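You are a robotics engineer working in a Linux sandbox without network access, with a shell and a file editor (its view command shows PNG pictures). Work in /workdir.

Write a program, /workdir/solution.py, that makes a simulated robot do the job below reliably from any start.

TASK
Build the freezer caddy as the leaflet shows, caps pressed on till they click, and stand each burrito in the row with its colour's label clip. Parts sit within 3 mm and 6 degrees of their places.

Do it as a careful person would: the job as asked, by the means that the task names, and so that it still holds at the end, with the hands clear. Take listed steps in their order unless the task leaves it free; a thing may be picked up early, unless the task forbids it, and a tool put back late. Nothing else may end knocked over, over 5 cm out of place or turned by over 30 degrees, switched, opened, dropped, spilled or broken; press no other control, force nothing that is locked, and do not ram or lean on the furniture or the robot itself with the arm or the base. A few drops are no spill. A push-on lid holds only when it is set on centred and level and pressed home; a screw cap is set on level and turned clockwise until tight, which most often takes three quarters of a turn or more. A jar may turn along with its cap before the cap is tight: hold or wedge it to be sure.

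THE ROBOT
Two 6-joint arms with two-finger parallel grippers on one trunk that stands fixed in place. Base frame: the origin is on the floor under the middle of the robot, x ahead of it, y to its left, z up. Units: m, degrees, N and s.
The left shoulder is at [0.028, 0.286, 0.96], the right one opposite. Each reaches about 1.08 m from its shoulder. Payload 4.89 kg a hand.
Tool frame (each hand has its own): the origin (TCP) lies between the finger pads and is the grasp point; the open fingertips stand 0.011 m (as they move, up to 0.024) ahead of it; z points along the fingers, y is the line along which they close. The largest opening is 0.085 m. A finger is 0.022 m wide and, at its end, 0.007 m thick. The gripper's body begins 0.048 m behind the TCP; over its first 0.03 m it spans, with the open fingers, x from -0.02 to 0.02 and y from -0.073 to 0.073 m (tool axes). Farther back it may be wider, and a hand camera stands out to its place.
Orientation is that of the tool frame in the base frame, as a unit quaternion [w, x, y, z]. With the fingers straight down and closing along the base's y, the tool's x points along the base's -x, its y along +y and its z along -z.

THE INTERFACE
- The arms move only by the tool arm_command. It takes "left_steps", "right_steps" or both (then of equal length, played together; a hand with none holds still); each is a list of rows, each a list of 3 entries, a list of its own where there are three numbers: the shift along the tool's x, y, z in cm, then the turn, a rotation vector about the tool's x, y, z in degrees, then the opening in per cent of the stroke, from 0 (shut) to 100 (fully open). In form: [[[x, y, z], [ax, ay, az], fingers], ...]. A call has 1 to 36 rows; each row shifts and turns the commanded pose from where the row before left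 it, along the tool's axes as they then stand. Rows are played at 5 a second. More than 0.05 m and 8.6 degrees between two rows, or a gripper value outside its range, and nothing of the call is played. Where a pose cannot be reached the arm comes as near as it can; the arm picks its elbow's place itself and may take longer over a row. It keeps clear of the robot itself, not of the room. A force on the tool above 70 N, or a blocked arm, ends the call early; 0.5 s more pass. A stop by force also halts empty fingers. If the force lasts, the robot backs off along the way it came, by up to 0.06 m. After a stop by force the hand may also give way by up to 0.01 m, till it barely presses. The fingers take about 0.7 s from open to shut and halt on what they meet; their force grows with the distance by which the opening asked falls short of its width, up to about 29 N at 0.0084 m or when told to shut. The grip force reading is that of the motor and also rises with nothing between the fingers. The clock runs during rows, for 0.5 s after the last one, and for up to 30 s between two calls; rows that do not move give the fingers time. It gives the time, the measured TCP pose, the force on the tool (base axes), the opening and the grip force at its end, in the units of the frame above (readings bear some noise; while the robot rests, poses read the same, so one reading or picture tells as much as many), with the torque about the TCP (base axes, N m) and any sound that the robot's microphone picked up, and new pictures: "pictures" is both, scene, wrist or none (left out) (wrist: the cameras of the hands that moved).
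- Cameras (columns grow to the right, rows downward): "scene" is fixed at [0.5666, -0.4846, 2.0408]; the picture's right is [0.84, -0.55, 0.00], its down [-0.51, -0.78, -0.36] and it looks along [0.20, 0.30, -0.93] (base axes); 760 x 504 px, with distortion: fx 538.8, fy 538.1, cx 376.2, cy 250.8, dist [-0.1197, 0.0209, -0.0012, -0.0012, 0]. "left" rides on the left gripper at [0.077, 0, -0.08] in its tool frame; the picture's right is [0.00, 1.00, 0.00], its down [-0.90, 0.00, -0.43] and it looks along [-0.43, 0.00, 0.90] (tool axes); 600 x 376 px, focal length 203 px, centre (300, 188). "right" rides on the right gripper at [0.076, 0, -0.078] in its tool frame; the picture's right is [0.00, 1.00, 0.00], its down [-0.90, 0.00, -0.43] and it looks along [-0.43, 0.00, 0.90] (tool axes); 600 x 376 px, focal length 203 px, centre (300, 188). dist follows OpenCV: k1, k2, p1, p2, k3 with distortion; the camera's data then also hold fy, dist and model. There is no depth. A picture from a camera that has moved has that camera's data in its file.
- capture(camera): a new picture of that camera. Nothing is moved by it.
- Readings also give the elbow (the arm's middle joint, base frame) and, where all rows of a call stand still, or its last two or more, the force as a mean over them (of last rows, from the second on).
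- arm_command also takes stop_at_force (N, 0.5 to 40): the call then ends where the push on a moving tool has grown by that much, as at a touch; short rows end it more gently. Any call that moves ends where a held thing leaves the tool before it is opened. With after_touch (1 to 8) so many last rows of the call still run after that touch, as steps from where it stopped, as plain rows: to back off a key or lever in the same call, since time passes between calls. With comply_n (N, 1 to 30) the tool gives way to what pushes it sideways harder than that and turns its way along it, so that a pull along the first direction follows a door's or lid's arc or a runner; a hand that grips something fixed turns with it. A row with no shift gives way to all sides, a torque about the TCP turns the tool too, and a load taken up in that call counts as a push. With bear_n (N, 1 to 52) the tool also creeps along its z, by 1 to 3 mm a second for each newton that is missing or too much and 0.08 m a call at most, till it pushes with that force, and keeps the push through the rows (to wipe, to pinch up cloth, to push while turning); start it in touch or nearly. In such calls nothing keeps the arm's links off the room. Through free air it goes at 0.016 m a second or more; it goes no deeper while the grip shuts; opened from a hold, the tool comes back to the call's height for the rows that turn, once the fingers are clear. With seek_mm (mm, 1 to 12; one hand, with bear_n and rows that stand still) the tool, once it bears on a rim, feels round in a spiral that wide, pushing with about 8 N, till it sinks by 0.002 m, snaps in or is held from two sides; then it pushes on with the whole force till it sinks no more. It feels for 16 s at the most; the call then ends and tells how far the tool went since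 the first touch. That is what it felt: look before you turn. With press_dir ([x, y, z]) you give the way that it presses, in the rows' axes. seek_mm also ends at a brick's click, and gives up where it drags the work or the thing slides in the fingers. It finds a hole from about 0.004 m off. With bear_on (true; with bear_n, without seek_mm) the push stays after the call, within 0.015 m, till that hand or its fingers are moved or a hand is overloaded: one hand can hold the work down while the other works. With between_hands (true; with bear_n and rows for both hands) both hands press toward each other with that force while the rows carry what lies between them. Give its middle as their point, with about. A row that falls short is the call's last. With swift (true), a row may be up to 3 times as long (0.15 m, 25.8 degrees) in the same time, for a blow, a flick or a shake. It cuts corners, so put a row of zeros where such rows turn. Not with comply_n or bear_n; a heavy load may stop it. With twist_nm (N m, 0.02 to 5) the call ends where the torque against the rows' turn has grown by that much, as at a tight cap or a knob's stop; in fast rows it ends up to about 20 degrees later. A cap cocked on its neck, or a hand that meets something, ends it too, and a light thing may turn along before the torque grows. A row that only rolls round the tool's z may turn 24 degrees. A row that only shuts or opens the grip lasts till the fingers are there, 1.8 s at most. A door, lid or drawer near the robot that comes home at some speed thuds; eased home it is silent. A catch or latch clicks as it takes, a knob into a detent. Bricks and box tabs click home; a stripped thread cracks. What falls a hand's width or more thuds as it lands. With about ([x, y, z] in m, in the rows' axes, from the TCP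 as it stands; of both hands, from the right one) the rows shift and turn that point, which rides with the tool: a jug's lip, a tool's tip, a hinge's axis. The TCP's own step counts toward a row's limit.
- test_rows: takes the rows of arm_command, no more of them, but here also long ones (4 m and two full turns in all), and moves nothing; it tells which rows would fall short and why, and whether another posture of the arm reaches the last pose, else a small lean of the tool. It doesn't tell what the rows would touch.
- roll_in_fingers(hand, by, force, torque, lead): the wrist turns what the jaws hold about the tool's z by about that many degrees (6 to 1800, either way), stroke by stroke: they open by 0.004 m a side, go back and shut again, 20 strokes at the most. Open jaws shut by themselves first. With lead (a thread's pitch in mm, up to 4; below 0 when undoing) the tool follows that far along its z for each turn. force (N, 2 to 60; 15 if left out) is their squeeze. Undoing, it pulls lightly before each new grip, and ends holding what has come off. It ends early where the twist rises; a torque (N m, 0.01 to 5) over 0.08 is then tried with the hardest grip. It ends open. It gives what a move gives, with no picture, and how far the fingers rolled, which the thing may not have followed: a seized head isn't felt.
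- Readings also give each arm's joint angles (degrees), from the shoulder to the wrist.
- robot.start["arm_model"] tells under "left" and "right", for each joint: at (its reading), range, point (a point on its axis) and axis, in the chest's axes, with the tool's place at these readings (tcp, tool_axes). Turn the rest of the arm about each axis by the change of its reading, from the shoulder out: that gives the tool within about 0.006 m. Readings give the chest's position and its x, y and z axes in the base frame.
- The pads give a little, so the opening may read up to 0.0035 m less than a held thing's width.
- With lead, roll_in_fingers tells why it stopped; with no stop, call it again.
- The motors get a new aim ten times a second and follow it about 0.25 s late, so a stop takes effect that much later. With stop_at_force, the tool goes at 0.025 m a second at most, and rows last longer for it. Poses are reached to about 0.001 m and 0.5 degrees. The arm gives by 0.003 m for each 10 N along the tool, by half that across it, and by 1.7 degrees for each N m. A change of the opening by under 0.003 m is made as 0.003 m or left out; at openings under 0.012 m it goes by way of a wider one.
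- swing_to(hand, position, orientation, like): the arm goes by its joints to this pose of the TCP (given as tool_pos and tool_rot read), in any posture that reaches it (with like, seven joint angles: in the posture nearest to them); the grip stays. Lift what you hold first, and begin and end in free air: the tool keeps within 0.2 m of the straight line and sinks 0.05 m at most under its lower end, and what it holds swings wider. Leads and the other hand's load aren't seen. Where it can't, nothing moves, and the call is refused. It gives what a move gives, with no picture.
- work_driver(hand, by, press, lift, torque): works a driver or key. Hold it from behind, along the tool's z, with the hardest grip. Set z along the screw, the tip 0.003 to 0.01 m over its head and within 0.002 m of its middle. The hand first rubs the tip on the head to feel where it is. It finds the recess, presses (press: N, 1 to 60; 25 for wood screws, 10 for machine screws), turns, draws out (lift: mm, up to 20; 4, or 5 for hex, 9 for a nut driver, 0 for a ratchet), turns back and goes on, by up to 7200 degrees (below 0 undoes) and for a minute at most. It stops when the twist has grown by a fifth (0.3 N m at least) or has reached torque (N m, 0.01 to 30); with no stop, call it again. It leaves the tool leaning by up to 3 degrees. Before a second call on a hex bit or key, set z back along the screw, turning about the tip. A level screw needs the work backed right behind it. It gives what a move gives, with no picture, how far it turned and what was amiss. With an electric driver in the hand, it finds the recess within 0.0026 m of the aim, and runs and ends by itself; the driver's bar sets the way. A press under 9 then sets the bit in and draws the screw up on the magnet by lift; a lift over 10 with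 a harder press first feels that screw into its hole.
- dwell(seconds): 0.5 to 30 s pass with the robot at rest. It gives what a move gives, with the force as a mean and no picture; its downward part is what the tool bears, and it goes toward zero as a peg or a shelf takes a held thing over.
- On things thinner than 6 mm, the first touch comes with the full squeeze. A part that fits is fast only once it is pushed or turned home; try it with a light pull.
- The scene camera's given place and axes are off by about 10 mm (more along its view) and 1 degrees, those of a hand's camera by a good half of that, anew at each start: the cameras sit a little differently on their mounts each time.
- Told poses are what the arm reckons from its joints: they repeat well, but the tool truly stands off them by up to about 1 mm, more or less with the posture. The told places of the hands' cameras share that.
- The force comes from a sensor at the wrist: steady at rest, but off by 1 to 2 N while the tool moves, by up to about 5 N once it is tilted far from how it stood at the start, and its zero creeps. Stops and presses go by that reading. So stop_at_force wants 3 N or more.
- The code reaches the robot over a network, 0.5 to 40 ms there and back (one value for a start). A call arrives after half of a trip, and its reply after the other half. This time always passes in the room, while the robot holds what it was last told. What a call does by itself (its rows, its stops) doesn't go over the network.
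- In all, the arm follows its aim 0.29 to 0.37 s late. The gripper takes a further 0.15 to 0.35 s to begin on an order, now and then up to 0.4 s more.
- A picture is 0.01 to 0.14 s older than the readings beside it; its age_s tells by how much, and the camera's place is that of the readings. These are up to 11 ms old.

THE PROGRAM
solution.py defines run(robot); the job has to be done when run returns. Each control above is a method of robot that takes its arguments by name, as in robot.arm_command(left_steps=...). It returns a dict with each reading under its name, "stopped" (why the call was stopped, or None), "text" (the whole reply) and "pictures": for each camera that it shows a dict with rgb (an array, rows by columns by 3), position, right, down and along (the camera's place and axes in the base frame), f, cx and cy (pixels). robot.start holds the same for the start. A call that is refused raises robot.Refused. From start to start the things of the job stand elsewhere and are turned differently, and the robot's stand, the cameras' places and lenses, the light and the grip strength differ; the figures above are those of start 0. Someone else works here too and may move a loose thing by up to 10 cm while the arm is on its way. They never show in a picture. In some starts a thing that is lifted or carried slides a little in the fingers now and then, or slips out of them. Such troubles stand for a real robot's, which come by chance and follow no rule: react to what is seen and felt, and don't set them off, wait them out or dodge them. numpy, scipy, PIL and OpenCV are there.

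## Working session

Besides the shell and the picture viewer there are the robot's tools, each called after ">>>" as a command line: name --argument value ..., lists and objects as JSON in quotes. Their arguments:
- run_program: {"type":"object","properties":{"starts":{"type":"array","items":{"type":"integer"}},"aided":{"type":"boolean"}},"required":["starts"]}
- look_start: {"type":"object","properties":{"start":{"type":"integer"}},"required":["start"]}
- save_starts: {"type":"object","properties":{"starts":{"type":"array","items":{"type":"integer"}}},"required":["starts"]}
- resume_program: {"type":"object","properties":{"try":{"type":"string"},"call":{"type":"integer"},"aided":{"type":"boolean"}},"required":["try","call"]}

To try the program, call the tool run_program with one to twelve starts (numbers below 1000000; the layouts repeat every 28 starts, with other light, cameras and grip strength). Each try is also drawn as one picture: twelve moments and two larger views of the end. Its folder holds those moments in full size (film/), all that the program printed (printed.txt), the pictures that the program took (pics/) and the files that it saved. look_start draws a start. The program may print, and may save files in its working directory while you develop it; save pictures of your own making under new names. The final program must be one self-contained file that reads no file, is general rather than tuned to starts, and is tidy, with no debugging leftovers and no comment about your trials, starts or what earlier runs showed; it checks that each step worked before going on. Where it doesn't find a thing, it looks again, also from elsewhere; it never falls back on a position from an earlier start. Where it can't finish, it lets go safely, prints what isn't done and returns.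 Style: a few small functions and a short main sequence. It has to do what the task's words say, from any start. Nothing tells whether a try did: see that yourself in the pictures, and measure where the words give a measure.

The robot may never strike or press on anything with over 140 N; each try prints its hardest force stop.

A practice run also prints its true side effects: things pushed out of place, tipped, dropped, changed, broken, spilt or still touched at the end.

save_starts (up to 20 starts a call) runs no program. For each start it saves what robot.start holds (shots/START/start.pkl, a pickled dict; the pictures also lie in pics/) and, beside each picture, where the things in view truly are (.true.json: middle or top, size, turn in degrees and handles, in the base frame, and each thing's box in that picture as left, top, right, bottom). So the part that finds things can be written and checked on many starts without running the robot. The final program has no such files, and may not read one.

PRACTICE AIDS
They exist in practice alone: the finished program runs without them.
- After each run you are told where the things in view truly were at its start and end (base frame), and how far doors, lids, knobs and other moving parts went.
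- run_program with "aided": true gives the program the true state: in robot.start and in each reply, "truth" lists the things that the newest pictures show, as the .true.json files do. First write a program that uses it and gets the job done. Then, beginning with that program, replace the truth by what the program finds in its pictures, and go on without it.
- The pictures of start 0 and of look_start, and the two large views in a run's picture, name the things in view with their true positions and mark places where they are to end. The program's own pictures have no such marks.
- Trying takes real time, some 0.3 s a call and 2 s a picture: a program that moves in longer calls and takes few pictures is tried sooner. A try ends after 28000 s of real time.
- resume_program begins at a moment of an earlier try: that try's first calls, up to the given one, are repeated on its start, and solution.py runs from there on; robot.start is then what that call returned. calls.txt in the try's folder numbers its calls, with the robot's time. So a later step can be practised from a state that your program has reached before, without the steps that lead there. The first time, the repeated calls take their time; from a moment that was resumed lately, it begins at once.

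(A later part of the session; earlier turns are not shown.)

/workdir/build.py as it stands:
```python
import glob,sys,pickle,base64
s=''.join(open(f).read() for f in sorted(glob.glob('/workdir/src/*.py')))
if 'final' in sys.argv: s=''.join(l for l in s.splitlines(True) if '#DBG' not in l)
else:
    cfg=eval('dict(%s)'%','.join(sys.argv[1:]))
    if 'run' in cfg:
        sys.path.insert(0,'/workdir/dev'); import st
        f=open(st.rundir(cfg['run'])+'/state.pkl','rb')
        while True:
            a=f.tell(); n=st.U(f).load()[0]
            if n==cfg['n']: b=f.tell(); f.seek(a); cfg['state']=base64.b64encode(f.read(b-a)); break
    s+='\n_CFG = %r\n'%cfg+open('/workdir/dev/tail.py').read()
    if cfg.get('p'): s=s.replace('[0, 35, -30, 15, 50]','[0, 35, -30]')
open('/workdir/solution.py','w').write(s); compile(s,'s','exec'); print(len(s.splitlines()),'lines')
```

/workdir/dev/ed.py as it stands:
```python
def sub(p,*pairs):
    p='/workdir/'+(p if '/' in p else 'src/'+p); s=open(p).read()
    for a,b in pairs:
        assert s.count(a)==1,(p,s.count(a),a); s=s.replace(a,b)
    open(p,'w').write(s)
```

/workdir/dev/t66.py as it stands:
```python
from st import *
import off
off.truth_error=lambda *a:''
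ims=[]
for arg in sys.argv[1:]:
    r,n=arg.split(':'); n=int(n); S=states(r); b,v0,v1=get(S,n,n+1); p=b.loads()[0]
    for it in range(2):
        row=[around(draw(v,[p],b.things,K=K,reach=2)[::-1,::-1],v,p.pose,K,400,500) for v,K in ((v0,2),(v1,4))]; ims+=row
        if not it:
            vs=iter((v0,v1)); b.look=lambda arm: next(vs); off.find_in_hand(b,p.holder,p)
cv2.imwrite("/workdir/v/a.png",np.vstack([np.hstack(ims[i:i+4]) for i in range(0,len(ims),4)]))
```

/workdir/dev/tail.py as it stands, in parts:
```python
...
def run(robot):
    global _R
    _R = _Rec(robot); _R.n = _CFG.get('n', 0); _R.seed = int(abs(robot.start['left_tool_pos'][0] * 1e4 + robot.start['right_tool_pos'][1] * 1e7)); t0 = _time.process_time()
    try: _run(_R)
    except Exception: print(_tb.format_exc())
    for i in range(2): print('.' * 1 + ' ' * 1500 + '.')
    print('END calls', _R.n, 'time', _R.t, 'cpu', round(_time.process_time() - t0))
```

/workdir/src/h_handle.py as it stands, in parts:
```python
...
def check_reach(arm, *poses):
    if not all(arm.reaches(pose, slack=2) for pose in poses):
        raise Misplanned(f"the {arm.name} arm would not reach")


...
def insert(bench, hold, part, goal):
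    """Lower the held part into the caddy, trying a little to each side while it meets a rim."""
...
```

```bash
cd /workdir; sed -i 's/slack=2) for pose/slack=5) for pose/' src/h_handle.py; python - <<'E'
import sys; sys.path.insert(0,'dev')
from ed import sub
sub('dev/tail.py',("    for i in range(2): print('.' * 1 + ' ' * 1500 + '.')\n","    for i in range(600): print('.')\n"))
E
python build.py; cd dev; OMP_NUM_THREADS=1 timeout 280 python t54.py 9 2>&1 | tail -5 | cut -c1-200; OMP_NUM_THREADS=1 python t66.py 021_start55:520
```

```text
1561 lines
9 41 ROUTE long divider [[221.0, 38.0, 94.0], [2.0, -17.0, 172.0]] zmax 227.0 ymin -55.0
    ROUTE green burrito [[354.0, -119.0, 39.0], [-56.0, 21.0, 202.0]] zmax 251.0 ymin -119.0
    green burrito (389 134 lying) [R c58 t47 r-15 e30 s132 o52] [R c38 t45 r0 e72 s35 o52]
   inspect @520 0.71 0.9 [ 0.  -0.5 -0.6  0.   0.   0.2] [-0.8 -0.4  0.2 -0.1  0.   0. ] 
```

>>> run_program --starts '[52,53,29,34,36,40]' --aided true

```text
start 52: the program ran to its end; ended at 1509 s after 562 calls; force stops 0; side effects: none; picture: runs/022_start52/film.png
truly, at the start (base frame, m): caddy base middle [0.81, 0.045, 0.951], turned -72.0 degrees; side panel middle [0.723, 0.253, 0.948], turned -72.0 degrees; end panel middle [0.627, 0.222, 0.948], turned -72.0 degrees; short divider middle [0.813, -0.191, 0.948], turned -72.0 degrees; side panel middle [0.77, 0.268, 0.948], turned -72.0 degrees; end panel middle [0.675, 0.238, 0.948], turned -72.0 degrees; short divider middle [0.86, -0.175, 0.948], turned -72.0 degrees; long divider middle [0.908, -0.16, 0.948], turned -72.0 degrees; label clip middle [0.659, -0.097, 0.927], turned 79.0 degrees; frozen burrito middle [0.574, 0.384, 0.931], turned 14.0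 degrees; frozen burrito middle [0.646, 0.407, 0.931], turned 19.0 degrees; frozen burrito middle [0.807, 0.483, 0.931], turned 27.0 degrees; label clip middle [0.65, -0.034, 0.927], turned 19.0 degrees; frozen burrito middle [0.815, -0.368, 0.931], turned 13.0 degrees; frozen burrito middle [0.887, -0.345, 0.931], turned -161.0 degrees; frozen burrito middle [1.044, -0.238, 0.931], turned -154.0 degrees
truly, at the end (base frame, m): caddy base middle [0.81, 0.045, 0.951], turned -72.0 degrees; side panel middle [0.863, 0.062, 0.952], turned -72.0 degrees; end panel middle [0.835, -0.035, 0.952], turned -162.0 degrees; short divider middle [0.801, 0.071, 0.952], turned 18.0 degrees; side panel middle [0.757, 0.027, 0.952], turned -72.0 degrees; end panel middle [0.784, 0.125, 0.952], turned 18.0 degrees; short divider middle [0.818, 0.018, 0.952], turned 18.0 degrees; long divider middle [0.809, 0.044, 0.952], turned -72.0 degrees; label clip middle [0.757, 0.027, 0.983], turned 108.0 degrees; frozen burrito middle [0.786, 0.034, 0.977], turned -27.0 degrees; frozen burrito middle [0.767, 0.089, 0.977], turned -28.0 degrees; frozen burrito middle [0.802, -0.017, 0.977], turned 18.0 degrees; label clip middle [0.864, 0.061, 0.983], turned -73.0 degrees; frozen burrito middle [0.819, 0.107, 0.977], turned 35.0 degrees; frozen burrito middle [0.837, 0.054, 0.977], turned 47.0 degrees; frozen burrito middle [0.851, -0.001, 0.977], turned 61.0 degrees
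] TRUE[-3.2 -3.5  1.1] tilt 172
   JAMMED (0, 3) True  [-33.1  -1.3 -37.3  -0.   -0.3  -0.1] [1.1 3.1 0.9] 45.9
   (reconsidered) False 0.66 0.52
   inspect @527 0.66 0.59 [ 0.1 -0.1  0.1  0.   0.   0. ] [ 0.2  0.2 -0.5  0.5  0.8 -0.5] TRUE[-3.8 -3.6  1. ] tilt 172
   JAMMED (0, -3) True  [-27.3  -2.5 -28.4   0.3   0.1  -0.1] [ 0.9  2.5 -1.7] 45.9
   inspect @532 0.64 0.57 [-0.  -0.1  0.   0.   0.  -0.2] [-0.2  0.  -0.3  0.   0.1 -0. ] TRUE[-3.4 -3.1  1.3] tilt 173
   JAMMED (6, 0) True  [-33.5  -1.5 -36.   -0.1  -0.3   0.1] [0.4 2.9 0.9] 45.9
   inspect @539 0.69 0.61 [ 0.1  0.2 -0.3  0.   0.   0. ] [ 0.4 -0.   0.4  0.  -0.2  0. ] TRUE[-3.5 -3.9  0.7] tilt 174
   JAMMED (-6, 0) True  [-34.5  -1.7 -36.5  -0.    0.3   0.1] [1.  4.  0.9] 45.9
   inspect @544 0.67 0.54 [-0.3 -0.2  0.1  0.   0.   0. ] [-0.6 -0.  -0.   0.   0.  -0. ] TRUE[-3.3 -2.8  1.2] tilt 173
   JAMMED (3, 3) True  [-34.4  -1.6 -36.6  -0.3  -0.3  -0.2] [0.6 2.6 0.2] 45.6
   inspect @550 0.68 0.56 [ 0.  0.  0.  0.  0. -0.] [ 0.4  0.   0.1  0.  -0.   0. ] TRUE[-3.7 -3.1  0.9] tilt 173
   lowered (-3, -3) False  [ 2.  -2.4  1.8  0.5  0.2  0.4] [ 0.9  3.2 -1.6] 45.6
   inspect @559 0.68 0.72 [-0.4 -0.2  0.2  0.   0.   0.1] [-0.8  0.   0.2 -0.4 -1.2 -0. ] TRUE[ 0.2 -2.3 -0.4] tilt 180
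.
.
.
.
.
.
.
.
.
.
.
.
.
.
.
.
.
.
.
.
.
.
.
.
.
.
.
.
.
.
.
.
.
.
.
.
.
.
.
.
.
.
.
.
.
.
.
.
.
.
.
.
.
.
.
.
.
.
.
.
.
.
.
.
.
.
.
.
.
.
.
.
.
.
.
.
.
.
.
.
.
.
.
.
.
.
.
.
.
.
.
.
.
.
.
.
.
.
.
.
.
.
.
.
.
.
.
.
.
.
.
.
.
.
.
.
.
.
.
.
.
.
.
.
.
.
.
.
.
.
.
.
.
.
.
.
.
.
.
.
.
.
.
.
.
.
.
.
.
.
.
.
.
.
.
.
.
.
.
.
.
.
.
.
.
.
.
.
.
.
.
.
.
.
.
.
.
.
.
.
.
.
.
.
.
.
.
.
.
.
.
.
.
.
.
.
.
.
.
.
.
.
.
.
.
.
.
.
.
.
.
.
.
.
.
.
.
.
.
.
.
.
.
.
.
.
.
.
.
.
.
.
.
.
.
.
.
.
.
.
.
.
.
.
.
.
.
.
.
.
.
.
.
.
.
.
.
.
.
.
.
.
.
.
.
.
.
.
.
.
.
.
.
.
.
.
.
.
.
.
.
.
.
.
.
.
.
.
.
.
.
.
.
.
.
.
.
.
.
.
.
.
.
.
.
.
.
.
.
.
.
.
.
.
.
.
.
.
.
.
.
.
.
.
.
.
.
.
.
.
.
.
.
.
.
.
.
.
.
.
.
.
.
.
.
.
.
.
.
.
.
.
.
.
.
.
.
.
.
.
.
.
.
.
.
.
.
.
.
.
.
.
.
.
.
.
.
.
.
.
.
.
.
.
.
.
.
.
.
.
.
.
.
.
.
.
.
.
.
.
.
.
.
.
.
.
.
.
.
.
.
.
.
.
.
.
.
.
.
.
.
.
.
.
.
.
.
.
.
.
.
.
.
.
.
.
.
.
.
.
.
.
.
.
.
.
.
.
.
.
.
.
.
.
.
.
.
.
.
.
.
.
.
.
.
.
.
.
.
.
.
.
.
.
.
.
.
.
.
.
.
.
.
.
.
.
.
.
.
.
.
.
.
.
.
.
.
.
.
.
.
.
.
.
.
.
.
.
.
.
.
.
.
.
.
.
.
.
.
.
.
.
.
.
.
.
.
.
.
.
.
.
.
.
.
.
.
.
.
.
.
.
.
.
.
.
.
.
.
.
.
.
.
.
.
.
.
.
.
.
.
.
.
.
.
.
.
.
.
.
.
.
.
.
.
.
.
.
.
.
.
.
.
.
.
.
.
.
.
.
.
.
.
.
.
.
.
.
.
.
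END calls 562 time 1509.1 cpu 195

start 53: the program ran to its end; ended at 1161 s after 446 calls; force stops 0; side effects: none; picture: runs/022_start53/film.png
truly, at the start (base frame, m): caddy base middle [0.846, -0.061, 0.951], turned -72.0 degrees; side panel middle [0.758, 0.147, 0.948], turned -72.0 degrees; end panel middle [0.663, 0.117, 0.948], turned -72.0 degrees; short divider middle [0.848, -0.297, 0.948], turned -72.0 degrees; side panel middle [0.806, 0.162, 0.948], turned -72.0 degrees; end panel middle [0.71, 0.132, 0.948], turned -72.0 degrees; short divider middle [0.896, -0.281, 0.948], turned -72.0 degrees; long divider middle [0.943, -0.266, 0.948], turned -72.0 degrees; label clip middle [0.746, -0.283, 0.927], turned 63.0 degrees; frozen burrito middle [0.62, 0.258, 0.931], turned 16.0 degrees; frozen burrito middle [0.681, 0.301, 0.931], turned 19.0 degrees; frozen burrito middle [0.846, 0.331, 0.931], turned 57.0 degrees; label clip middle [0.716, -0.144, 0.927], turned 138.0 degrees; frozen burrito middle [0.853, -0.482, 0.931], turned 10.0 degrees; frozen burrito middle [0.923, -0.451, 0.931], turned -161.0 degrees; frozen burrito middle [1.057, -0.387, 0.931], turned -161.0 degrees
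truly, at the end (base frame, m): caddy base middle [0.845, -0.061, 0.951], turned -72.0 degrees; side panel middle [0.899, -0.043, 0.952], turned -72.0 degrees; end panel middle [0.819, 0.02, 0.952], turned -162.0 degrees; short divider middle [0.837, -0.034, 0.952], turned 18.0 degrees; side panel middle [0.792, -0.078, 0.952], turned -72.0 degrees; end panel middle [0.872, -0.141, 0.952], turned -162.0 degrees; short divider middle [0.855, -0.087, 0.952], turned 18.0 degrees; long divider middle [0.846, -0.061, 0.952], turned 108.0 degrees; label clip middle [0.792, -0.079, 0.983], turned -72.0 degrees; frozen burrito middle [0.836, -0.122, 0.977], turned 18.0 degrees; frozen burrito middle [0.821, -0.069, 0.977], turned -26.0 degrees; frozen burrito middle [0.801, -0.021, 0.977], turned -86.0 degrees; label clip middle [0.899, -0.044, 0.983], turned 108.0 degrees; frozen burrito middle [0.872, -0.051, 0.977], turned 64.0 degrees; frozen burrito middle [0.857, 0.001, 0.977], turned 34.0 degrees; frozen burrito middle [0.89, -0.104, 0.977], turned 61.0 degrees
TRUE[-0.  -0.7  0. ] tilt 90 [R c26 t45 r0 e70 s105 o52 g(-7 42)] [R c37 t45 r0 e65 s48 o52 g(-7 42)]
   before grasp 0.72 [-0.4  0.  -0.5  0.   0.6  0. ]
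   before grasp 0.65 [ 0.5  0.  -0.1  0.   0.2  0. ]
   gripped 41.6 [ 0.2  0.2 -0.3  0.1 -0.1  0.1] [-1.4  2.4 -0.9]
   lookout 260 55 45
   inspect @413 0.67 0.83 [ 0.  -0.2  0.2  0.   0.  -0.1] [-0.5 -0.1 -0.6 -0.1 -0.1  0. ] TRUE[-1.3  0.8 -0.1] tilt 179
   lowered (0, 0) False  [ 0.6  0.6  0.9  0.1 -0.2 -0. ] [0.4 0.5 0.9] 41.6
   inspect @422 0.72 0.76 [-0.1  0.1 -0.4  0.   0.   0.2] [ 1.6  0.5 -0.1 -0.2  0.3 -0. ] TRUE[ 0.3 -0.6  0. ] tilt 180
green burrito @423 t1090 (380 99 21 up+y yaw 3) TRUE[-0.1  0.7  0. ] tilt 90 [R c66 t47 r-15 e18 s110 o52 g(-12 47)] [R c37 t45 r0 e72 s35 o52 g(-12 47)]
   before grasp 0.68 [ 0.1  0.  -0.4  0.  -0.2 -0. ]
   before grasp 0.71 [ 0.7  0.   0.3  0.  -0.8 -0. ]
   gripped 44.8 [-0.2 -0.7 -0.6  0.3  0.3  0.3] [ 0.   2.6 -1. ]
   lookout 260 55 45
   inspect @436 0.65 0.78 [-0.1  0.2  0.5  0.   0.   0.1] [-0.2 -0.2 -1.1  0.   0.   0. ] TRUE[-0.5  1.  -0.7] tilt 180
   lowered (0, 0) False  [0.2 0.1 0.  0.3 0.2 0.2] [1.2 1.6 1. ] 44.8
   inspect @443 0.68 0.74 [-0.1 -0.3 -0.1  0.   0.  -0.2] [ 1.4 -1.   0.2 -2.1 -0.1 -0.1] TRUE[-1.2 -0.7 -0.7] tilt 180
.
.
.
.
.
.
.
.
.
.
.
.
.
.
.
.
.
.
.
.
.
.
.
.
.
.
.
.
.
.
.
.
.
.
.
.
.
.
.
.
.
.
.
.
.
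.
.
.
.
.
.
.
.
.
.
.
.
.
.
.
.
.
.
.
.
.
.
.
.
.
.
.
.
.
.
.
.
.
.
.
.
.
.
.
.
.
.
.
.
.
.
.
.
.
.
.
.
.
.
.
.
.
.
.
.
.
.
.
.
.
.
.
.
.
.
.
.
.
.
.
.
.
.
.
.
.
.
.
.
.
.
.
.
.
.
.
.
.
.
.
.
.
.
.
.
.
.
.
.
.
.
.
.
.
.
.
.
.
.
.
.
.
.
.
.
.
.
.
.
.
.
.
.
.
.
.
.
.
.
.
.
.
.
.
.
.
.
.
.
.
.
.
.
.
.
.
.
.
.
.
.
.
.
.
.
.
.
.
.
.
.
.
.
.
.
.
.
.
.
.
.
.
.
.
.
.
.
.
.
.
.
.
.
.
.
.
.
.
.
.
.
.
.
.
.
.
.
.
.
.
.
.
.
.
.
.
.
.
.
.
.
.
.
.
.
.
.
.
.
.
.
.
.
.
.
.
.
.
.
.
.
.
.
.
.
.
.
.
.
.
.
.
.
.
.
.
.
.
.
.
.
.
.
.
.
.
.
.
.
.
.
.
.
.
.
.
.
.
.
.
.
.
.
.
.
.
.
.
.
.
.
.
.
.
.
.
.
.
.
.
.
.
.
.
.
.
.
.
.
.
.
.
.
.
.
.
.
.
.
.
.
.
.
.
.
.
.
.
.
.
.
.
.
.
.
.
.
.
.
.
.
.
.
.
.
.
.
.
.
.
.
.
.
.
.
.
.
.
.
.
.
.
.
.
.
.
.
.
.
.
.
.
.
.
.
.
.
.
.
.
.
.
.
.
.
.
.
.
.
.
.
.
.
.
.
.
.
.
.
.
.
.
.
.
.
.
.
.
.
.
.
.
.
.
.
.
.
.
.
.
.
.
.
.
.
.
.
.
.
.
.
.
.
.
.
.
.
.
.
.
.
.
.
.
.
.
.
.
.
.
.
.
.
.
.
.
.
.
.
.
.
.
.
.
.
.
.
.
.
.
.
.
.
.
.
.
.
.
.
.
.
.
.
.
.
.
.
.
.
.
.
.
.
.
.
.
.
.
.
.
.
.
.
.
.
.
.
.
.
.
.
.
.
.
.
.
.
.
.
.
.
.
.
.
.
.
.
.
.
.
.
.
.
.
.
.
.
.
.
.
.
.
.
.
.
.
.
.
.
.
.
.
.
.
.
.
.
.
.
.
END calls 446 time 1160.8 cpu 133

start 29: the program ran to its end; ended at 1356 s after 541 calls; force stops 0; side effects: none; picture: runs/022_start29/film.png
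truly, at the start (base frame, m): caddy base middle [0.81, -0.026, 0.951], turned -72.0 degrees; side panel middle [0.723, 0.182, 0.948], turned -72.0 degrees; end panel middle [0.627, 0.152, 0.948], turned -72.0 degrees; short divider middle [0.813, -0.261, 0.948], turned -72.0 degrees; side panel middle [0.77, 0.198, 0.948], turned -72.0 degrees; end panel middle [0.675, 0.167, 0.948], turned -72.0 degrees; short divider middle [0.86, -0.246, 0.948], turned -72.0 degrees; long divider middle [0.908, -0.231, 0.948], turned -72.0 degrees; label clip middle [0.709, -0.204, 0.927], turned 148.0 degrees; frozen burrito middle [0.576, 0.314, 0.931], turned 18.0 degrees; frozen burrito middle [0.646, 0.336, 0.931], turned 19.0 degrees; frozen burrito middle [0.823, 0.411, 0.931], turned 13.0 degrees; label clip middle [1.03, -0.355, 0.927], turned -157.0 degrees; frozen burrito middle [0.815, -0.439, 0.931], turned 13.0 degrees; frozen burrito middle [0.887, -0.416, 0.931], turned -161.0 degrees; frozen burrito middle [0.96, -0.393, 0.931], turned -158.0 degrees
truly, at the end (base frame, m): caddy base middle [0.81, -0.026, 0.951], turned -73.0 degrees; side panel middle [0.864, -0.009, 0.952], turned -73.0 degrees; end panel middle [0.834, -0.106, 0.952], turned -163.0 degrees; short divider middle [0.801, 0.002, 0.952], turned 17.0 degrees; side panel middle [0.756, -0.042, 0.952], turned -73.0 degrees; end panel middle [0.785, 0.055, 0.952], turned 17.0 degrees; short divider middle [0.818, -0.052, 0.952], turned 17.0 degrees; long divider middle [0.81, -0.025, 0.952], turned 107.0 degrees; label clip middle [0.756, -0.042, 0.983], turned -73.0 degrees; frozen burrito middle [0.8, -0.088, 0.977], turned 17.0 degrees; frozen burrito middle [0.783, -0.034, 0.977], turned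 -26.0 degrees; frozen burrito middle [0.766, 0.017, 0.977], turned -42.0 degrees; label clip middle [0.864, -0.009, 0.983], turned -73.0 degrees; frozen burrito middle [0.817, 0.037, 0.977], turned 16.0 degrees; frozen burrito middle [0.838, -0.017, 0.977], turned 47.0 degrees; frozen burrito middle [0.853, -0.07, 0.977], turned 63.0 degrees
E[ 0.5 -1.6  0. ] tilt 90 [R c26 t45 r0 e64 s108 o52 g(-7 42)] [R c36 t45 r0 e76 s27 o52 g(-7 42)]
   before grasp 0.85 [-1.2  0.  -0.3  0.   0.5  0. ]
   before grasp 0.79 [ 0.2  0.  -0.2  0.  -0.2 -0. ]
   gripped 41.6 [-0.3  0.1 -0.1 -0.2  0.1 -0.2] [ 0.  -1.9  0.5]
   lookout 260 55 45
   inspect @508 0.72 0.72 [-0.5  0.1  0.4  0.   0.   0.2] [-0.1 -0.1 -0.6  0.   0.   0. ] TRUE[0.9 0.2 0.1] tilt 180
   lowered (0, 0) False  [-0.4 -0.6  0.2 -0.  -0.1 -0.1] [ 0.2 -0.8 -1.6] 41.6
   inspect @516 0.65 0.65 [-0.1 -0.4  0.2  0.   0.  -0.2] [ 1.2 -0.8 -0.   0.7  0.3  0. ] TRUE[ 0.8  0.3 -0.1] tilt 180
green burrito @517 t1286 (393 43 21 up+y yaw -173) TRUE[1.5 0.2 0. ] tilt 90 [R c26 t45 r-0 e48 s114 o52 g(-7 42)] [R c37 t45 r0 e71 s48 o52 g(-7 42)]
   before grasp 0.75 [-0.2  0.   0.6  0.   1.   0. ]
   before grasp 0.69 [-0.2  0.  -0.6 -0.  -0.8 -0. ]
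   gripped 41.6 [-0.4 -0.1  0.2 -0.3  0.1  0.3] [ 0.3 -2.1  0.9]
   lookout 260 55 45
   inspect @529 0.72 0.84 [-0.  -0.3 -0.1  0.   0.   0.4] [-0.5 -0.1 -1.3 -0.  -0.1 -0. ] TRUE[1.3 0.  0.4] tilt 179
   lowered (0, 0) False  [-1.3 -0.6 -0.4  0.3 -0.1  0.1] [ 0.  -0.1 -1.9] 41.6
   inspect @538 0.64 0.89 [-0.3  0.4 -0.4  0.   0.  -0.2] [ 0.9 -0.3 -0.2  0.9  0.1  0.1] TRUE[ 0.9 -0.7  0.5] tilt 180
.
.
.
.
.
.
.
.
.
.
.
.
.
.
.
.
.
.
.
.
.
.
.
.
.
.
.
.
.
.
.
.
.
.
.
.
.
.
.
.
.
.
.
.
.
.
.
.
.
.
.
.
.
.
.
.
.
.
.
.
.
.
.
.
.
.
.
.
.
.
.
.
.
.
.
.
.
.
.
.
.
.
.
.
.
.
.
.
.
.
.
.
.
.
.
.
.
.
.
.
.
.
.
.
.
.
.
.
.
.
.
.
.
.
.
.
.
.
.
.
.
.
.
.
.
.
.
.
.
.
.
.
.
.
.
.
.
.
.
.
.
.
.
.
.
.
.
.
.
.
.
.
.
.
.
.
.
.
.
.
.
.
.
.
.
.
.
.
.
.
.
.
.
.
.
.
.
.
.
.
.
.
.
.
.
.
.
.
.
.
.
.
.
.
.
.
.
.
.
.
.
.
.
.
.
.
.
.
.
.
.
.
.
.
.
.
.
.
.
.
.
.
.
.
.
.
.
.
.
.
.
.
.
.
.
.
.
.
.
.
.
.
.
.
.
.
.
.
.
.
.
.
.
.
.
.
.
.
.
.
.
.
.
.
.
.
.
.
.
.
.
.
.
.
.
.
.
.
.
.
.
.
.
.
.
.
.
.
.
.
.
.
.
.
.
.
.
.
.
.
.
.
.
.
.
.
.
.
.
.
.
.
.
.
.
.
.
.
.
.
.
.
.
.
.
.
.
.
.
.
.
.
.
.
.
.
.
.
.
.
.
.
.
.
.
.
.
.
.
.
.
.
.
.
.
.
.
.
.
.
.
.
.
.
.
.
.
.
.
.
.
.
.
.
.
.
.
.
.
.
.
.
.
.
.
.
.
.
.
.
.
.
.
.
.
.
.
.
.
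.
.
.
.
.
.
.
.
.
.
.
.
.
.
.
.
.
.
.
.
.
.
.
.
.
.
.
.
.
.
.
.
.
.
.
.
.
.
.
.
.
.
.
.
.
.
.
.
.
.
.
.
.
.
.
.
.
.
.
.
.
.
.
.
.
.
.
.
.
.
.
.
.
.
.
.
.
.
.
.
.
.
.
.
.
.
.
.
.
.
.
.
.
.
.
.
.
.
.
.
.
.
.
.
.
.
.
.
.
.
.
.
.
.
.
.
.
.
.
.
.
.
.
.
.
.
.
.
.
.
.
.
.
.
.
.
.
.
.
.
.
.
.
.
.
.
.
.
.
.
.
.
.
.
.
.
.
.
.
.
.
.
.
.
.
.
.
.
.
.
.
.
.
.
.
.
.
.
.
.
.
.
.
.
.
.
.
.
.
.
.
.
.
.
.
.
.
.
.
.
.
END calls 541 time 1355.5 cpu 167

start 34: the program ran to its end; ended at 1618 s after 550 calls; force stops 0; side effects: none; picture: runs/022_start34/film.png
truly, at the start (base frame, m): caddy base middle [0.81, -0.026, 0.951], turned -72.0 degrees; side panel middle [0.723, 0.182, 0.948], turned -72.0 degrees; end panel middle [0.627, 0.152, 0.948], turned -72.0 degrees; short divider middle [0.813, -0.261, 0.948], turned -72.0 degrees; side panel middle [0.77, 0.198, 0.948], turned -72.0 degrees; end panel middle [0.675, 0.167, 0.948], turned -72.0 degrees; short divider middle [0.86, -0.246, 0.948], turned -72.0 degrees; long divider middle [0.908, -0.231, 0.948], turned -72.0 degrees; label clip middle [0.718, -0.134, 0.927], turned -55.0 degrees; frozen burrito middle [0.592, 0.294, 0.931], turned 29.0 degrees; frozen burrito middle [0.646, 0.336, 0.931], turned 19.0 degrees; frozen burrito middle [0.9, 0.369, 0.931], turned 10.0 degrees; label clip middle [0.922, -0.506, 0.927], turned 19.0 degrees; frozen burrito middle [0.815, -0.439, 0.931], turned 13.0 degrees; frozen burrito middle [0.887, -0.416, 0.931], turned -161.0 degrees; frozen burrito middle [1.069, -0.386, 0.931], turned -169.0 degrees
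truly, at the end (base frame, m): caddy base middle [0.81, -0.026, 0.951], turned -72.0 degrees; side panel middle [0.864, -0.009, 0.952], turned -72.0 degrees; end panel middle [0.836, -0.106, 0.952], turned -162.0 degrees; short divider middle [0.802, 0.001, 0.952], turned 17.0 degrees; side panel middle [0.756, -0.043, 0.952], turned -72.0 degrees; end panel middle [0.784, 0.054, 0.952], turned 18.0 degrees; short divider middle [0.819, -0.052, 0.952], turned 18.0 degrees; long divider middle [0.81, -0.026, 0.952], turned 108.0 degrees; label clip middle [0.756, -0.043, 0.983], turned -73.0 degrees; frozen burrito middle [0.763, 0.017, 0.977], turned -41.0 degrees; frozen burrito middle [0.783, -0.037, 0.977], turned -13.0 degrees; frozen burrito middle [0.8, -0.09, 0.977], turned 18.0 degrees; label clip middle [0.865, -0.01, 0.983], turned -72.0 degrees; frozen burrito middle [0.824, 0.034, 0.977], turned 34.0 degrees; frozen burrito middle [0.837, -0.017, 0.977], turned 61.0 degrees; frozen burrito middle [0.854, -0.071, 0.977], turned -27.0 degrees
0.2 -0.5  0.5 -0. ] TRUE[-0.5 -0.4 -0.7] tilt 180
MOVE green burrito @516 t1493 (427 140 21 up+y yaw -3) TRUE[-0.5  1.6  0. ] tilt 90 to @516 t1493 (400 40 21 up+x yaw -30) TRUE[ 26.4 101.6   0. ] tilt 90 [R c89 t33 r15 e20 s-55 o72 g(14 36)] [R c21 t30 r0 e28 s95 o52 g(14 36)] [R c33 t60 r-0 e35 s-70 o52 g(-5 44)] [R c21 t30 r0 e53 s-45 o52 g(-5 44)]
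   before grasp 0.62 [ 1.4  0.   0.1  0.  -2.6 -0. ]
   before grasp 0.56 [ 0.4  0.  -0.2 -0.   1.7  0. ]
   gripped 46.4 [-0.4  0.3 -1.1 -0.   0.1  0.1] [-0.1  1.1  4. ]
   left at 0.74 [-0.  -5.7 -4.1 -5.5 -0.   0. ] TRUE[-0.6  1.6  0. ] tilt 90
green burrito @530 t1554 (399 47 21 up+x yaw -35) TRUE[-0.6  1.6  0. ] tilt 90 [R c33 t60 r-0 e45 s-80 o52 g(-5 44)] [R c21 t30 r0 e53 s-45 o52 g(-5 44)]
   before grasp 0.81 [-0.  -0.6  0.2 -0.3 -0.   0. ]
   before grasp 0.76 [-0.  -0.2 -1.   0.1  0.  -0. ]
   gripped 41.6 [ 0.2  0.3  0.1 -0.3  0.2  0.1] [-3.4  0.9  3.6]
   lookout 320 55 80
   inspect @539 0.74 0.69 [-0.2  0.4 -0.6  0.   0.   0.1] [-0.8  0.2 -1.4  0.1 -0.   0. ] TRUE[ 0.8  0.9 -0.6] tilt 180
   lowered (0, 0) False  [ 0.6 -0.6  0.1 -0.2  0.   0.2] [-0.8  1.  -1.2] 41.6
   inspect @546 0.69 0.9 [ 0.9  0.1  0.1  0.   0.  -0. ] [ 0.6  0.7  0.2  0.7  1.5 -0. ] TRUE[-0.8 -1.  -0.2] tilt 180
.
.
.
.
.
.
.
.
.
.
.
.
.
.
.
.
.
.
.
.
.
.
.
.
.
.
.
.
.
.
.
.
.
.
.
.
.
.
.
.
.
.
.
.
.
.
.
.
.
.
.
.
.
.
.
.
.
.
.
.
.
.
.
.
.
.
.
.
.
.
.
.
.
.
.
.
.
.
.
.
.
.
.
.
.
.
.
.
.
.
.
.
.
.
.
.
.
.
.
.
.
.
.
.
.
.
.
.
.
.
.
.
.
.
.
.
.
.
.
.
.
.
.
.
.
.
.
.
.
.
.
.
.
.
.
.
.
.
.
.
.
.
.
.
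.
.
.
.
.
.
.
.
.
.
.
.
.
.
.
.
.
.
.
.
.
.
.
.
.
.
.
.
.
.
.
.
.
.
.
.
.
.
.
.
.
.
.
.
.
.
.
.
.
.
.
.
.
.
.
.
.
.
.
.
.
.
.
.
.
.
.
.
.
.
.
.
.
.
.
.
.
.
.
.
.
.
.
.
.
.
.
.
.
.
.
.
.
.
.
.
.
.
.
.
.
.
.
.
.
.
.
.
.
.
.
.
.
.
.
.
.
.
.
.
.
.
.
.
.
.
.
.
.
.
.
.
.
.
.
.
.
.
.
.
.
.
.
.
.
.
.
.
.
.
.
.
.
.
.
.
.
.
.
.
.
.
.
.
.
.
.
.
.
.
.
.
.
.
.
.
.
.
.
.
.
.
.
.
.
.
.
.
.
.
.
.
.
.
.
.
.
.
.
.
.
.
.
.
.
.
.
.
.
.
.
.
.
.
.
.
.
.
.
.
.
.
.
.
.
.
.
.
.
.
.
.
.
.
.
.
.
.
.
.
.
.
.
.
.
.
.
.
.
.
.
.
.
.
.
.
.
.
.
.
.
.
.
.
.
.
.
.
.
.
.
.
.
.
.
.
.
.
.
.
.
.
.
.
.
.
.
.
.
.
.
.
.
.
.
.
.
.
.
.
.
.
.
.
.
.
.
.
.
.
.
.
.
.
.
.
.
.
.
.
.
.
.
.
.
.
.
.
.
.
.
.
.
.
.
.
.
.
.
.
.
.
.
.
.
.
.
.
.
.
.
.
.
.
.
.
.
.
.
.
.
.
.
.
.
.
.
.
.
.
.
.
.
.
.
.
.
.
.
.
.
.
.
.
.
.
.
.
.
.
.
.
.
.
.
.
.
.
.
.
.
.
.
.
.
.
.
.
.
.
.
.
.
.
.
.
.
.
.
.
.
.
.
.
.
.
.
.
.
.
.
.
.
.
.
.
.
.
.
.
.
.
.
.
.
.
.
.
.
.
.
.
.
.
.
.
END calls 550 time 1617.9 cpu 217

start 36: the program ran to its end; ended at 1791 s after 648 calls; force stops 0; side effects: none; picture: runs/022_start36/film.png
truly, at the start (base frame, m): caddy base middle [0.775, 0.08, 0.951], turned -72.0 degrees; side panel middle [0.687, 0.288, 0.948], turned -72.0 degrees; end panel middle [0.592, 0.258, 0.948], turned -72.0 degrees; short divider middle [0.777, -0.155, 0.948], turned -72.0 degrees; side panel middle [0.735, 0.304, 0.948], turned -72.0 degrees; end panel middle [0.64, 0.273, 0.948], turned -72.0 degrees; short divider middle [0.825, -0.14, 0.948], turned -72.0 degrees; long divider middle [0.872, -0.125, 0.948], turned -72.0 degrees; label clip middle [0.96, -0.055, 0.927], turned -53.0 degrees; frozen burrito middle [0.545, 0.408, 0.931], turned 14.0 degrees; frozen burrito middle [0.611, 0.442,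 0.931], turned 19.0 degrees; frozen burrito middle [0.77, 0.445, 0.931], turned 49.0 degrees; label clip middle [0.698, -0.196, 0.927], turned 93.0 degrees; frozen burrito middle [0.78, -0.333, 0.931], turned 13.0 degrees; frozen burrito middle [0.852, -0.31, 0.931], turned -161.0 degrees; frozen burrito middle [0.991, -0.245, 0.931], turned -139.0 degrees
truly, at the end (base frame, m): caddy base middle [0.775, 0.08, 0.951], turned -72.0 degrees; side panel middle [0.829, 0.098, 0.952], turned -72.0 degrees; end panel middle [0.801, 0.001, 0.952], turned -162.0 degrees; short divider middle [0.767, 0.108, 0.952], turned 18.0 degrees; side panel middle [0.721, 0.063, 0.952], turned -72.0 degrees; end panel middle [0.75, 0.161, 0.952], turned 18.0 degrees; short divider middle [0.784, 0.054, 0.952], turned 18.0 degrees; long divider middle [0.776, 0.082, 0.952], turned -72.0 degrees; label clip middle [0.721, 0.064, 0.983], turned -72.0 degrees; frozen burrito middle [0.748, 0.07, 0.977], turned -26.0 degrees; frozen burrito middle [0.766, 0.018, 0.977], turned 17.0 degrees; frozen burrito middle [0.732, 0.124, 0.977], turned -27.0 degrees; label clip middle [0.829, 0.097, 0.983], turned 108.0 degrees; frozen burrito middle [0.786, 0.145, 0.977], turned 18.0 degrees; frozen burrito middle [0.801, 0.088, 0.977], turned 48.0 degrees; frozen burrito middle [0.818, 0.037, 0.977], turned 63.0 degrees
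-0.3 -0.7  0. ] tilt 90 [R c26 t45 r-0 e64 s97 o52 g(-7 42)] [R c36 t45 r0 e71 s20 o52 g(-7 42)]
   before grasp 0.89 [ 0.4  0.  -0.7  0.  -0.3 -0. ]
   before grasp 0.84 [ 0.2  0.  -0.   0.  -0.1 -0. ]
   gripped 41.5 [ 0.3 -0.4 -0.   0.2  0.1  0. ] [-2.1 -0.6 -0.3]
   lookout 260 55 45
   inspect @616 0.72 0.71 [-0.7 -0.3  0.1  0.   0.   0.1] [ 1.   0.  -0.3 -0.  -0.1  0. ] TRUE[-1.3 -0.4  0.6] tilt 180
   lowered (0, 0) False  [ 0.3 -0.2 -0.8 -0.1  0.4 -0.4] [-0.9 -0.4  1.3] 41.5
   inspect @625 0.67 0.71 [0.5 0.5 0.  0.  0.  0. ] [-0.6 -0.1  0.1  0.6 -1.2 -0. ] TRUE[-0.7 -1.8 -0.1] tilt 180
green burrito @626 t1723 (376 110 21 up+y yaw -155) TRUE[-0.7  1.7  0. ] tilt 90 [R c27 t45 r-0 e43 s128 o52 g(-7 42)] [R c37 t45 r0 e69 s40 o52 g(-7 42)]
   before grasp 0.87 [-0.8  0.  -0.3  0.   0.4  0. ]
   before grasp 0.77 [ 0.   0.  -0.7 -0.  -0.4 -0. ]
   gripped 41.5 [-0.  -0.3 -0.3  0.1  0.2  0.2] [-2.5 -0.7 -0.2]
   lookout 260 55 45
   inspect @638 0.6 0.8 [-0.2 -0.5  0.5  0.   0.  -0.1] [ 0.5 -0.1 -1.5 -0.1 -0.1 -0. ] TRUE[-1.8  0.1 -0. ] tilt 180
   lowered (0, 0) False  [-0.2 -0.3  0.3 -0.3 -0.3  0. ] [-0.3 -0.3  1.9] 41.5
   inspect @645 0.61 0.81 [ 0.   0.5 -0.1  0.   0.  -0. ] [ 0.6  0.7 -0.   0.9  0.4  0.1] TRUE[-1.5 -1.4 -0.4] tilt 180
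.
.
.
.
.
.
.
.
.
.
.
.
.
.
.
.
.
.
.
.
.
.
.
.
.
.
.
.
.
.
.
.
.
.
.
.
.
.
.
.
.
.
.
.
.
.
.
.
.
.
.
.
.
.
.
.
.
.
.
.
.
.
.
.
.
.
.
.
.
.
.
.
.
.
.
.
.
.
.
.
.
.
.
.
.
.
.
.
.
.
.
.
.
.
.
.
.
.
.
.
.
.
.
.
.
.
.
.
.
.
.
.
.
.
.
.
.
.
.
.
.
.
.
.
.
.
.
.
.
.
.
.
.
.
.
.
.
.
.
.
.
.
.
.
.
.
.
.
.
.
.
.
.
.
.
.
.
.
.
.
.
.
.
.
.
.
.
.
.
.
.
.
.
.
.
.
.
.
.
.
.
.
.
.
.
.
.
.
.
.
.
.
.
.
.
.
.
.
.
.
.
.
.
.
.
.
.
.
.
.
.
.
.
.
.
.
.
.
.
.
.
.
.
.
.
.
.
.
.
.
.
.
.
.
.
.
.
.
.
.
.
.
.
.
.
.
.
.
.
.
.
.
.
.
.
.
.
.
.
.
.
.
.
.
.
.
.
.
.
.
.
.
.
.
.
.
.
.
.
.
.
.
.
.
.
.
.
.
.
.
.
.
.
.
.
.
.
.
.
.
.
.
.
.
.
.
.
.
.
.
.
.
.
.
.
.
.
.
.
.
.
.
.
.
.
.
.
.
.
.
.
.
.
.
.
.
.
.
.
.
.
.
.
.
.
.
.
.
.
.
.
.
.
.
.
.
.
.
.
.
.
.
.
.
.
.
.
.
.
.
.
.
.
.
.
.
.
.
.
.
.
.
.
.
.
.
.
.
.
.
.
.
.
.
.
.
.
.
.
.
.
.
.
.
.
.
.
.
.
.
.
.
.
.
.
.
.
.
.
.
.
.
.
.
.
.
.
.
.
.
.
.
.
.
.
.
.
.
.
.
.
.
.
.
.
.
.
.
.
.
.
.
.
.
.
.
.
.
.
.
.
.
.
.
.
.
.
.
.
.
.
.
.
.
.
.
.
.
.
.
.
.
.
.
.
.
.
.
.
.
.
.
.
.
.
.
.
.
.
.
.
.
.
.
.
.
.
.
.
.
.
.
.
.
.
.
.
.
.
.
.
.
.
.
.
.
.
.
.
.
.
.
.
.
.
.
.
.
.
.
.
.
.
.
.
.
.
.
.
.
.
.
.
.
.
.
.
.
.
.
.
.
.
.
.
.
.
.
.
.
.
.
.
.
.
.
.
.
.
.
.
.
.
.
.
.
.
.
.
.
.
.
.
.
.
.
.
.
.
.
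END calls 648 time 1791.1 cpu 227

start 40: the program ran to its end; ended at 1416 s after 518 calls; force stops 0; side effects: none; picture: runs/022_start40/film.png
truly, at the start (base frame, m): caddy base middle [0.846, -0.061, 0.951], turned -72.0 degrees; side panel middle [0.758, 0.147, 0.948], turned -72.0 degrees; end panel middle [0.663, 0.116, 0.948], turned -72.0 degrees; short divider middle [0.848, -0.297, 0.948], turned -72.0 degrees; side panel middle [0.806, 0.162, 0.948], turned -72.0 degrees; end panel middle [0.71, 0.132, 0.948], turned -72.0 degrees; short divider middle [0.896, -0.282, 0.948], turned -72.0 degrees; long divider middle [0.943, -0.266, 0.948], turned -72.0 degrees; label clip middle [0.742, -0.257, 0.927], turned -80.0 degrees; frozen burrito middle [0.609, 0.278, 0.931], turned 14.0 degrees; frozen burrito middle [0.661, 0.329, 0.931], turned 32.0 degrees; frozen burrito middle [0.873, 0.383, 0.931], turned 3.0 degrees; label clip middle [0.784, -0.193, 0.927], turned 152.0 degrees; frozen burrito middle [0.847, -0.479, 0.931], turned 9.0 degrees; frozen burrito middle [0.923, -0.451, 0.931], turned -161.0 degrees; frozen burrito middle [1.066, -0.388, 0.931], turned -137.0 degrees
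truly, at the end (base frame, m): caddy base middle [0.846, -0.061, 0.951], turned -72.0 degrees; side panel middle [0.899, -0.044, 0.952], turned -72.0 degrees; end panel middle [0.82, 0.019, 0.952], turned -162.0 degrees; short divider middle [0.837, -0.034, 0.952], turned 18.0 degrees; side panel middle [0.792, -0.078, 0.952], turned -72.0 degrees; end panel middle [0.87, -0.141, 0.952], turned -163.0 degrees; short divider middle [0.853, -0.088, 0.952], turned 18.0 degrees; long divider middle [0.845, -0.06, 0.952], turned 108.0 degrees; label clip middle [0.792, -0.079, 0.983], turned -72.0 degrees; frozen burrito middle [0.818, -0.069, 0.977], turned -28.0 degrees; frozen burrito middle [0.836, -0.124, 0.977], turned 19.0 degrees; frozen burrito middle [0.803, -0.018, 0.977], turned -42.0 degrees; label clip middle [0.9, -0.044, 0.983], turned 108.0 degrees; frozen burrito middle [0.857, 0.001, 0.977], turned 17.0 degrees; frozen burrito middle [0.871, -0.053, 0.977], turned -25.0 degrees; frozen burrito middle [0.887, -0.108, 0.977], turned 62.0 degrees
38 t45 r0 e55 s-43 o52 g(-7 42)]
   before grasp 0.88 [ 1.2  0.   0.2  0.  -0.1 -0. ]
   before grasp 0.83 [ 0.   0.  -0.2 -0.   0.1  0. ]
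   gripped 41.5 [ 0.3 -0.3 -0.8  0.  -0.  -0.2] [-1.   1.  -2.2]
   lookout 400 55 80
   (reconsidered) False 0.73 0.45
   inspect @487 0.72 0.77 [0.8 0.6 0.7 0.  0.  0.9] [ 1.  -0.2 -6.7  0.3 -5.  -0.3] TRUE[0.  1.1 0.7] tilt 178
   lowered (0, 0) False  [ 0.8 -0.7 -1.2 -0.   0.3  0. ] [-1.5 -0.1 -3.5] 41.5
   inspect @495 0.69 0.79 [-0.8 -1.1 -0.3  0.   0.  -0.6] [-0.3  0.  -0.1  1.2  0.1  0. ] TRUE[ 0.  -1.  -0.2] tilt 180
green burrito @496 t1346 (379 109 21 up+y yaw -152) TRUE[0.5 1.  0. ] tilt 90 [R c33 t45 r-0 e31 s141 o52 g(-7 42)] [R c37 t45 r0 e64 s52 o52 g(-7 42)]
   before grasp 0.84 [-0.1  0.  -0.3  0.   0.6  0. ]
   before grasp 0.75 [-0.3  0.  -0.8  0.  -0.3 -0. ]
   gripped 41.5 [-0.  -0.  -0.4  0.2  0.3 -0. ] [-1.7  0.  -1.9]
   lookout 260 55 45
   (reconsidered) False 0.67 0.29
   inspect @508 0.66 0.83 [-0.9  1.2  0.7  0.   0.  -0.2] [10.3 -0.5 -0.1 -0.4 -1.1  0.5] TRUE[-0.2 -1.2 -1. ] tilt 179
   lowered (0, 0) False  [ 1.3  0.8 -1.8  0.1  0.2  0. ] [-1.4 -2.2 -2.7] 41.5
   inspect @515 0.67 0.92 [ 0.4 -1.2 -0.5  0.   0.   0.2] [-1.7 -0.3  0.2  0.1 -1.4 -0. ] TRUE[ 0.2 -1.7 -0.7] tilt 180
.
.
.
.
.
.
.
.
.
.
.
.
.
.
.
.
.
.
.
.
.
.
.
.
.
.
.
.
.
.
.
.
.
.
.
.
.
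.
.
.
.
.
.
.
.
.
.
.
.
.
.
.
.
.
.
.
.
.
.
.
.
.
.
.
.
.
.
.
.
.
.
.
.
.
.
.
.
.
.
.
.
.
.
.
.
.
.
.
.
.
.
.
.
.
.
.
.
.
.
.
.
.
.
.
.
.
.
.
.
.
.
.
.
.
.
.
.
.
.
.
.
.
.
.
.
.
.
.
.
.
.
.
.
.
.
.
.
.
.
.
.
.
.
.
.
.
.
.
.
.
.
.
.
.
.
.
.
.
.
.
.
.
.
.
.
.
.
.
.
.
.
.
.
.
.
.
.
.
.
.
.
.
.
.
.
.
.
.
.
.
.
.
.
.
.
.
.
.
.
.
.
.
.
.
.
.
.
.
.
.
.
.
.
.
.
.
.
.
.
.
.
.
.
.
.
.
.
.
.
.
.
.
.
.
.
.
.
.
.
.
.
.
.
.
.
.
.
.
.
.
.
.
.
.
.
.
.
.
.
.
.
.
.
.
.
.
.
.
.
.
.
.
.
.
.
.
.
.
.
.
.
.
.
.
.
.
.
.
.
.
.
.
.
.
.
.
.
.
.
.
.
.
.
.
.
.
.
.
.
.
.
.
.
.
.
.
.
.
.
.
.
.
.
.
.
.
.
.
.
.
.
.
.
.
.
.
.
.
.
.
.
.
.
.
.
.
.
.
.
.
.
.
.
.
.
.
.
.
.
.
.
.
.
.
.
.
.
.
.
.
.
.
.
.
.
.
.
.
.
.
.
.
.
.
.
.
.
.
.
.
.
.
.
.
.
.
.
.
.
.
.
.
.
.
.
.
.
.
.
.
.
.
.
.
.
.
.
.
.
.
.
.
.
.
.
.
.
.
.
.
.
.
.
.
.
.
.
.
.
.
.
.
.
.
.
.
.
.
.
.
.
.
.
.
.
.
.
.
.
.
.
.
.
.
.
.
.
.
.
.
.
.
.
.
.
.
.
.
.
.
.
.
.
.
.
.
.
.
.
.
.
.
.
.
.
.
.
.
.
.
.
.
.
.
.
.
.
.
.
.
.
.
.
.
.
.
.
.
.
.
.
.
.
.
.
.
.
.
.
.
.
.
.
.
.
.
.
.
.
.
.
.
.
.
.
.
.
.
.
.
.
.
.
.
.
.
.
.
.
.
.
.
.
.
.
.
.
.
.
.
.
.
.
.
.
.
.
.
.
.
.
.
.
.
.
.
.
.
.
.
.
.
.
.
.
.
.
.
.
.
END calls 518 time 1415.5 cpu 165
```

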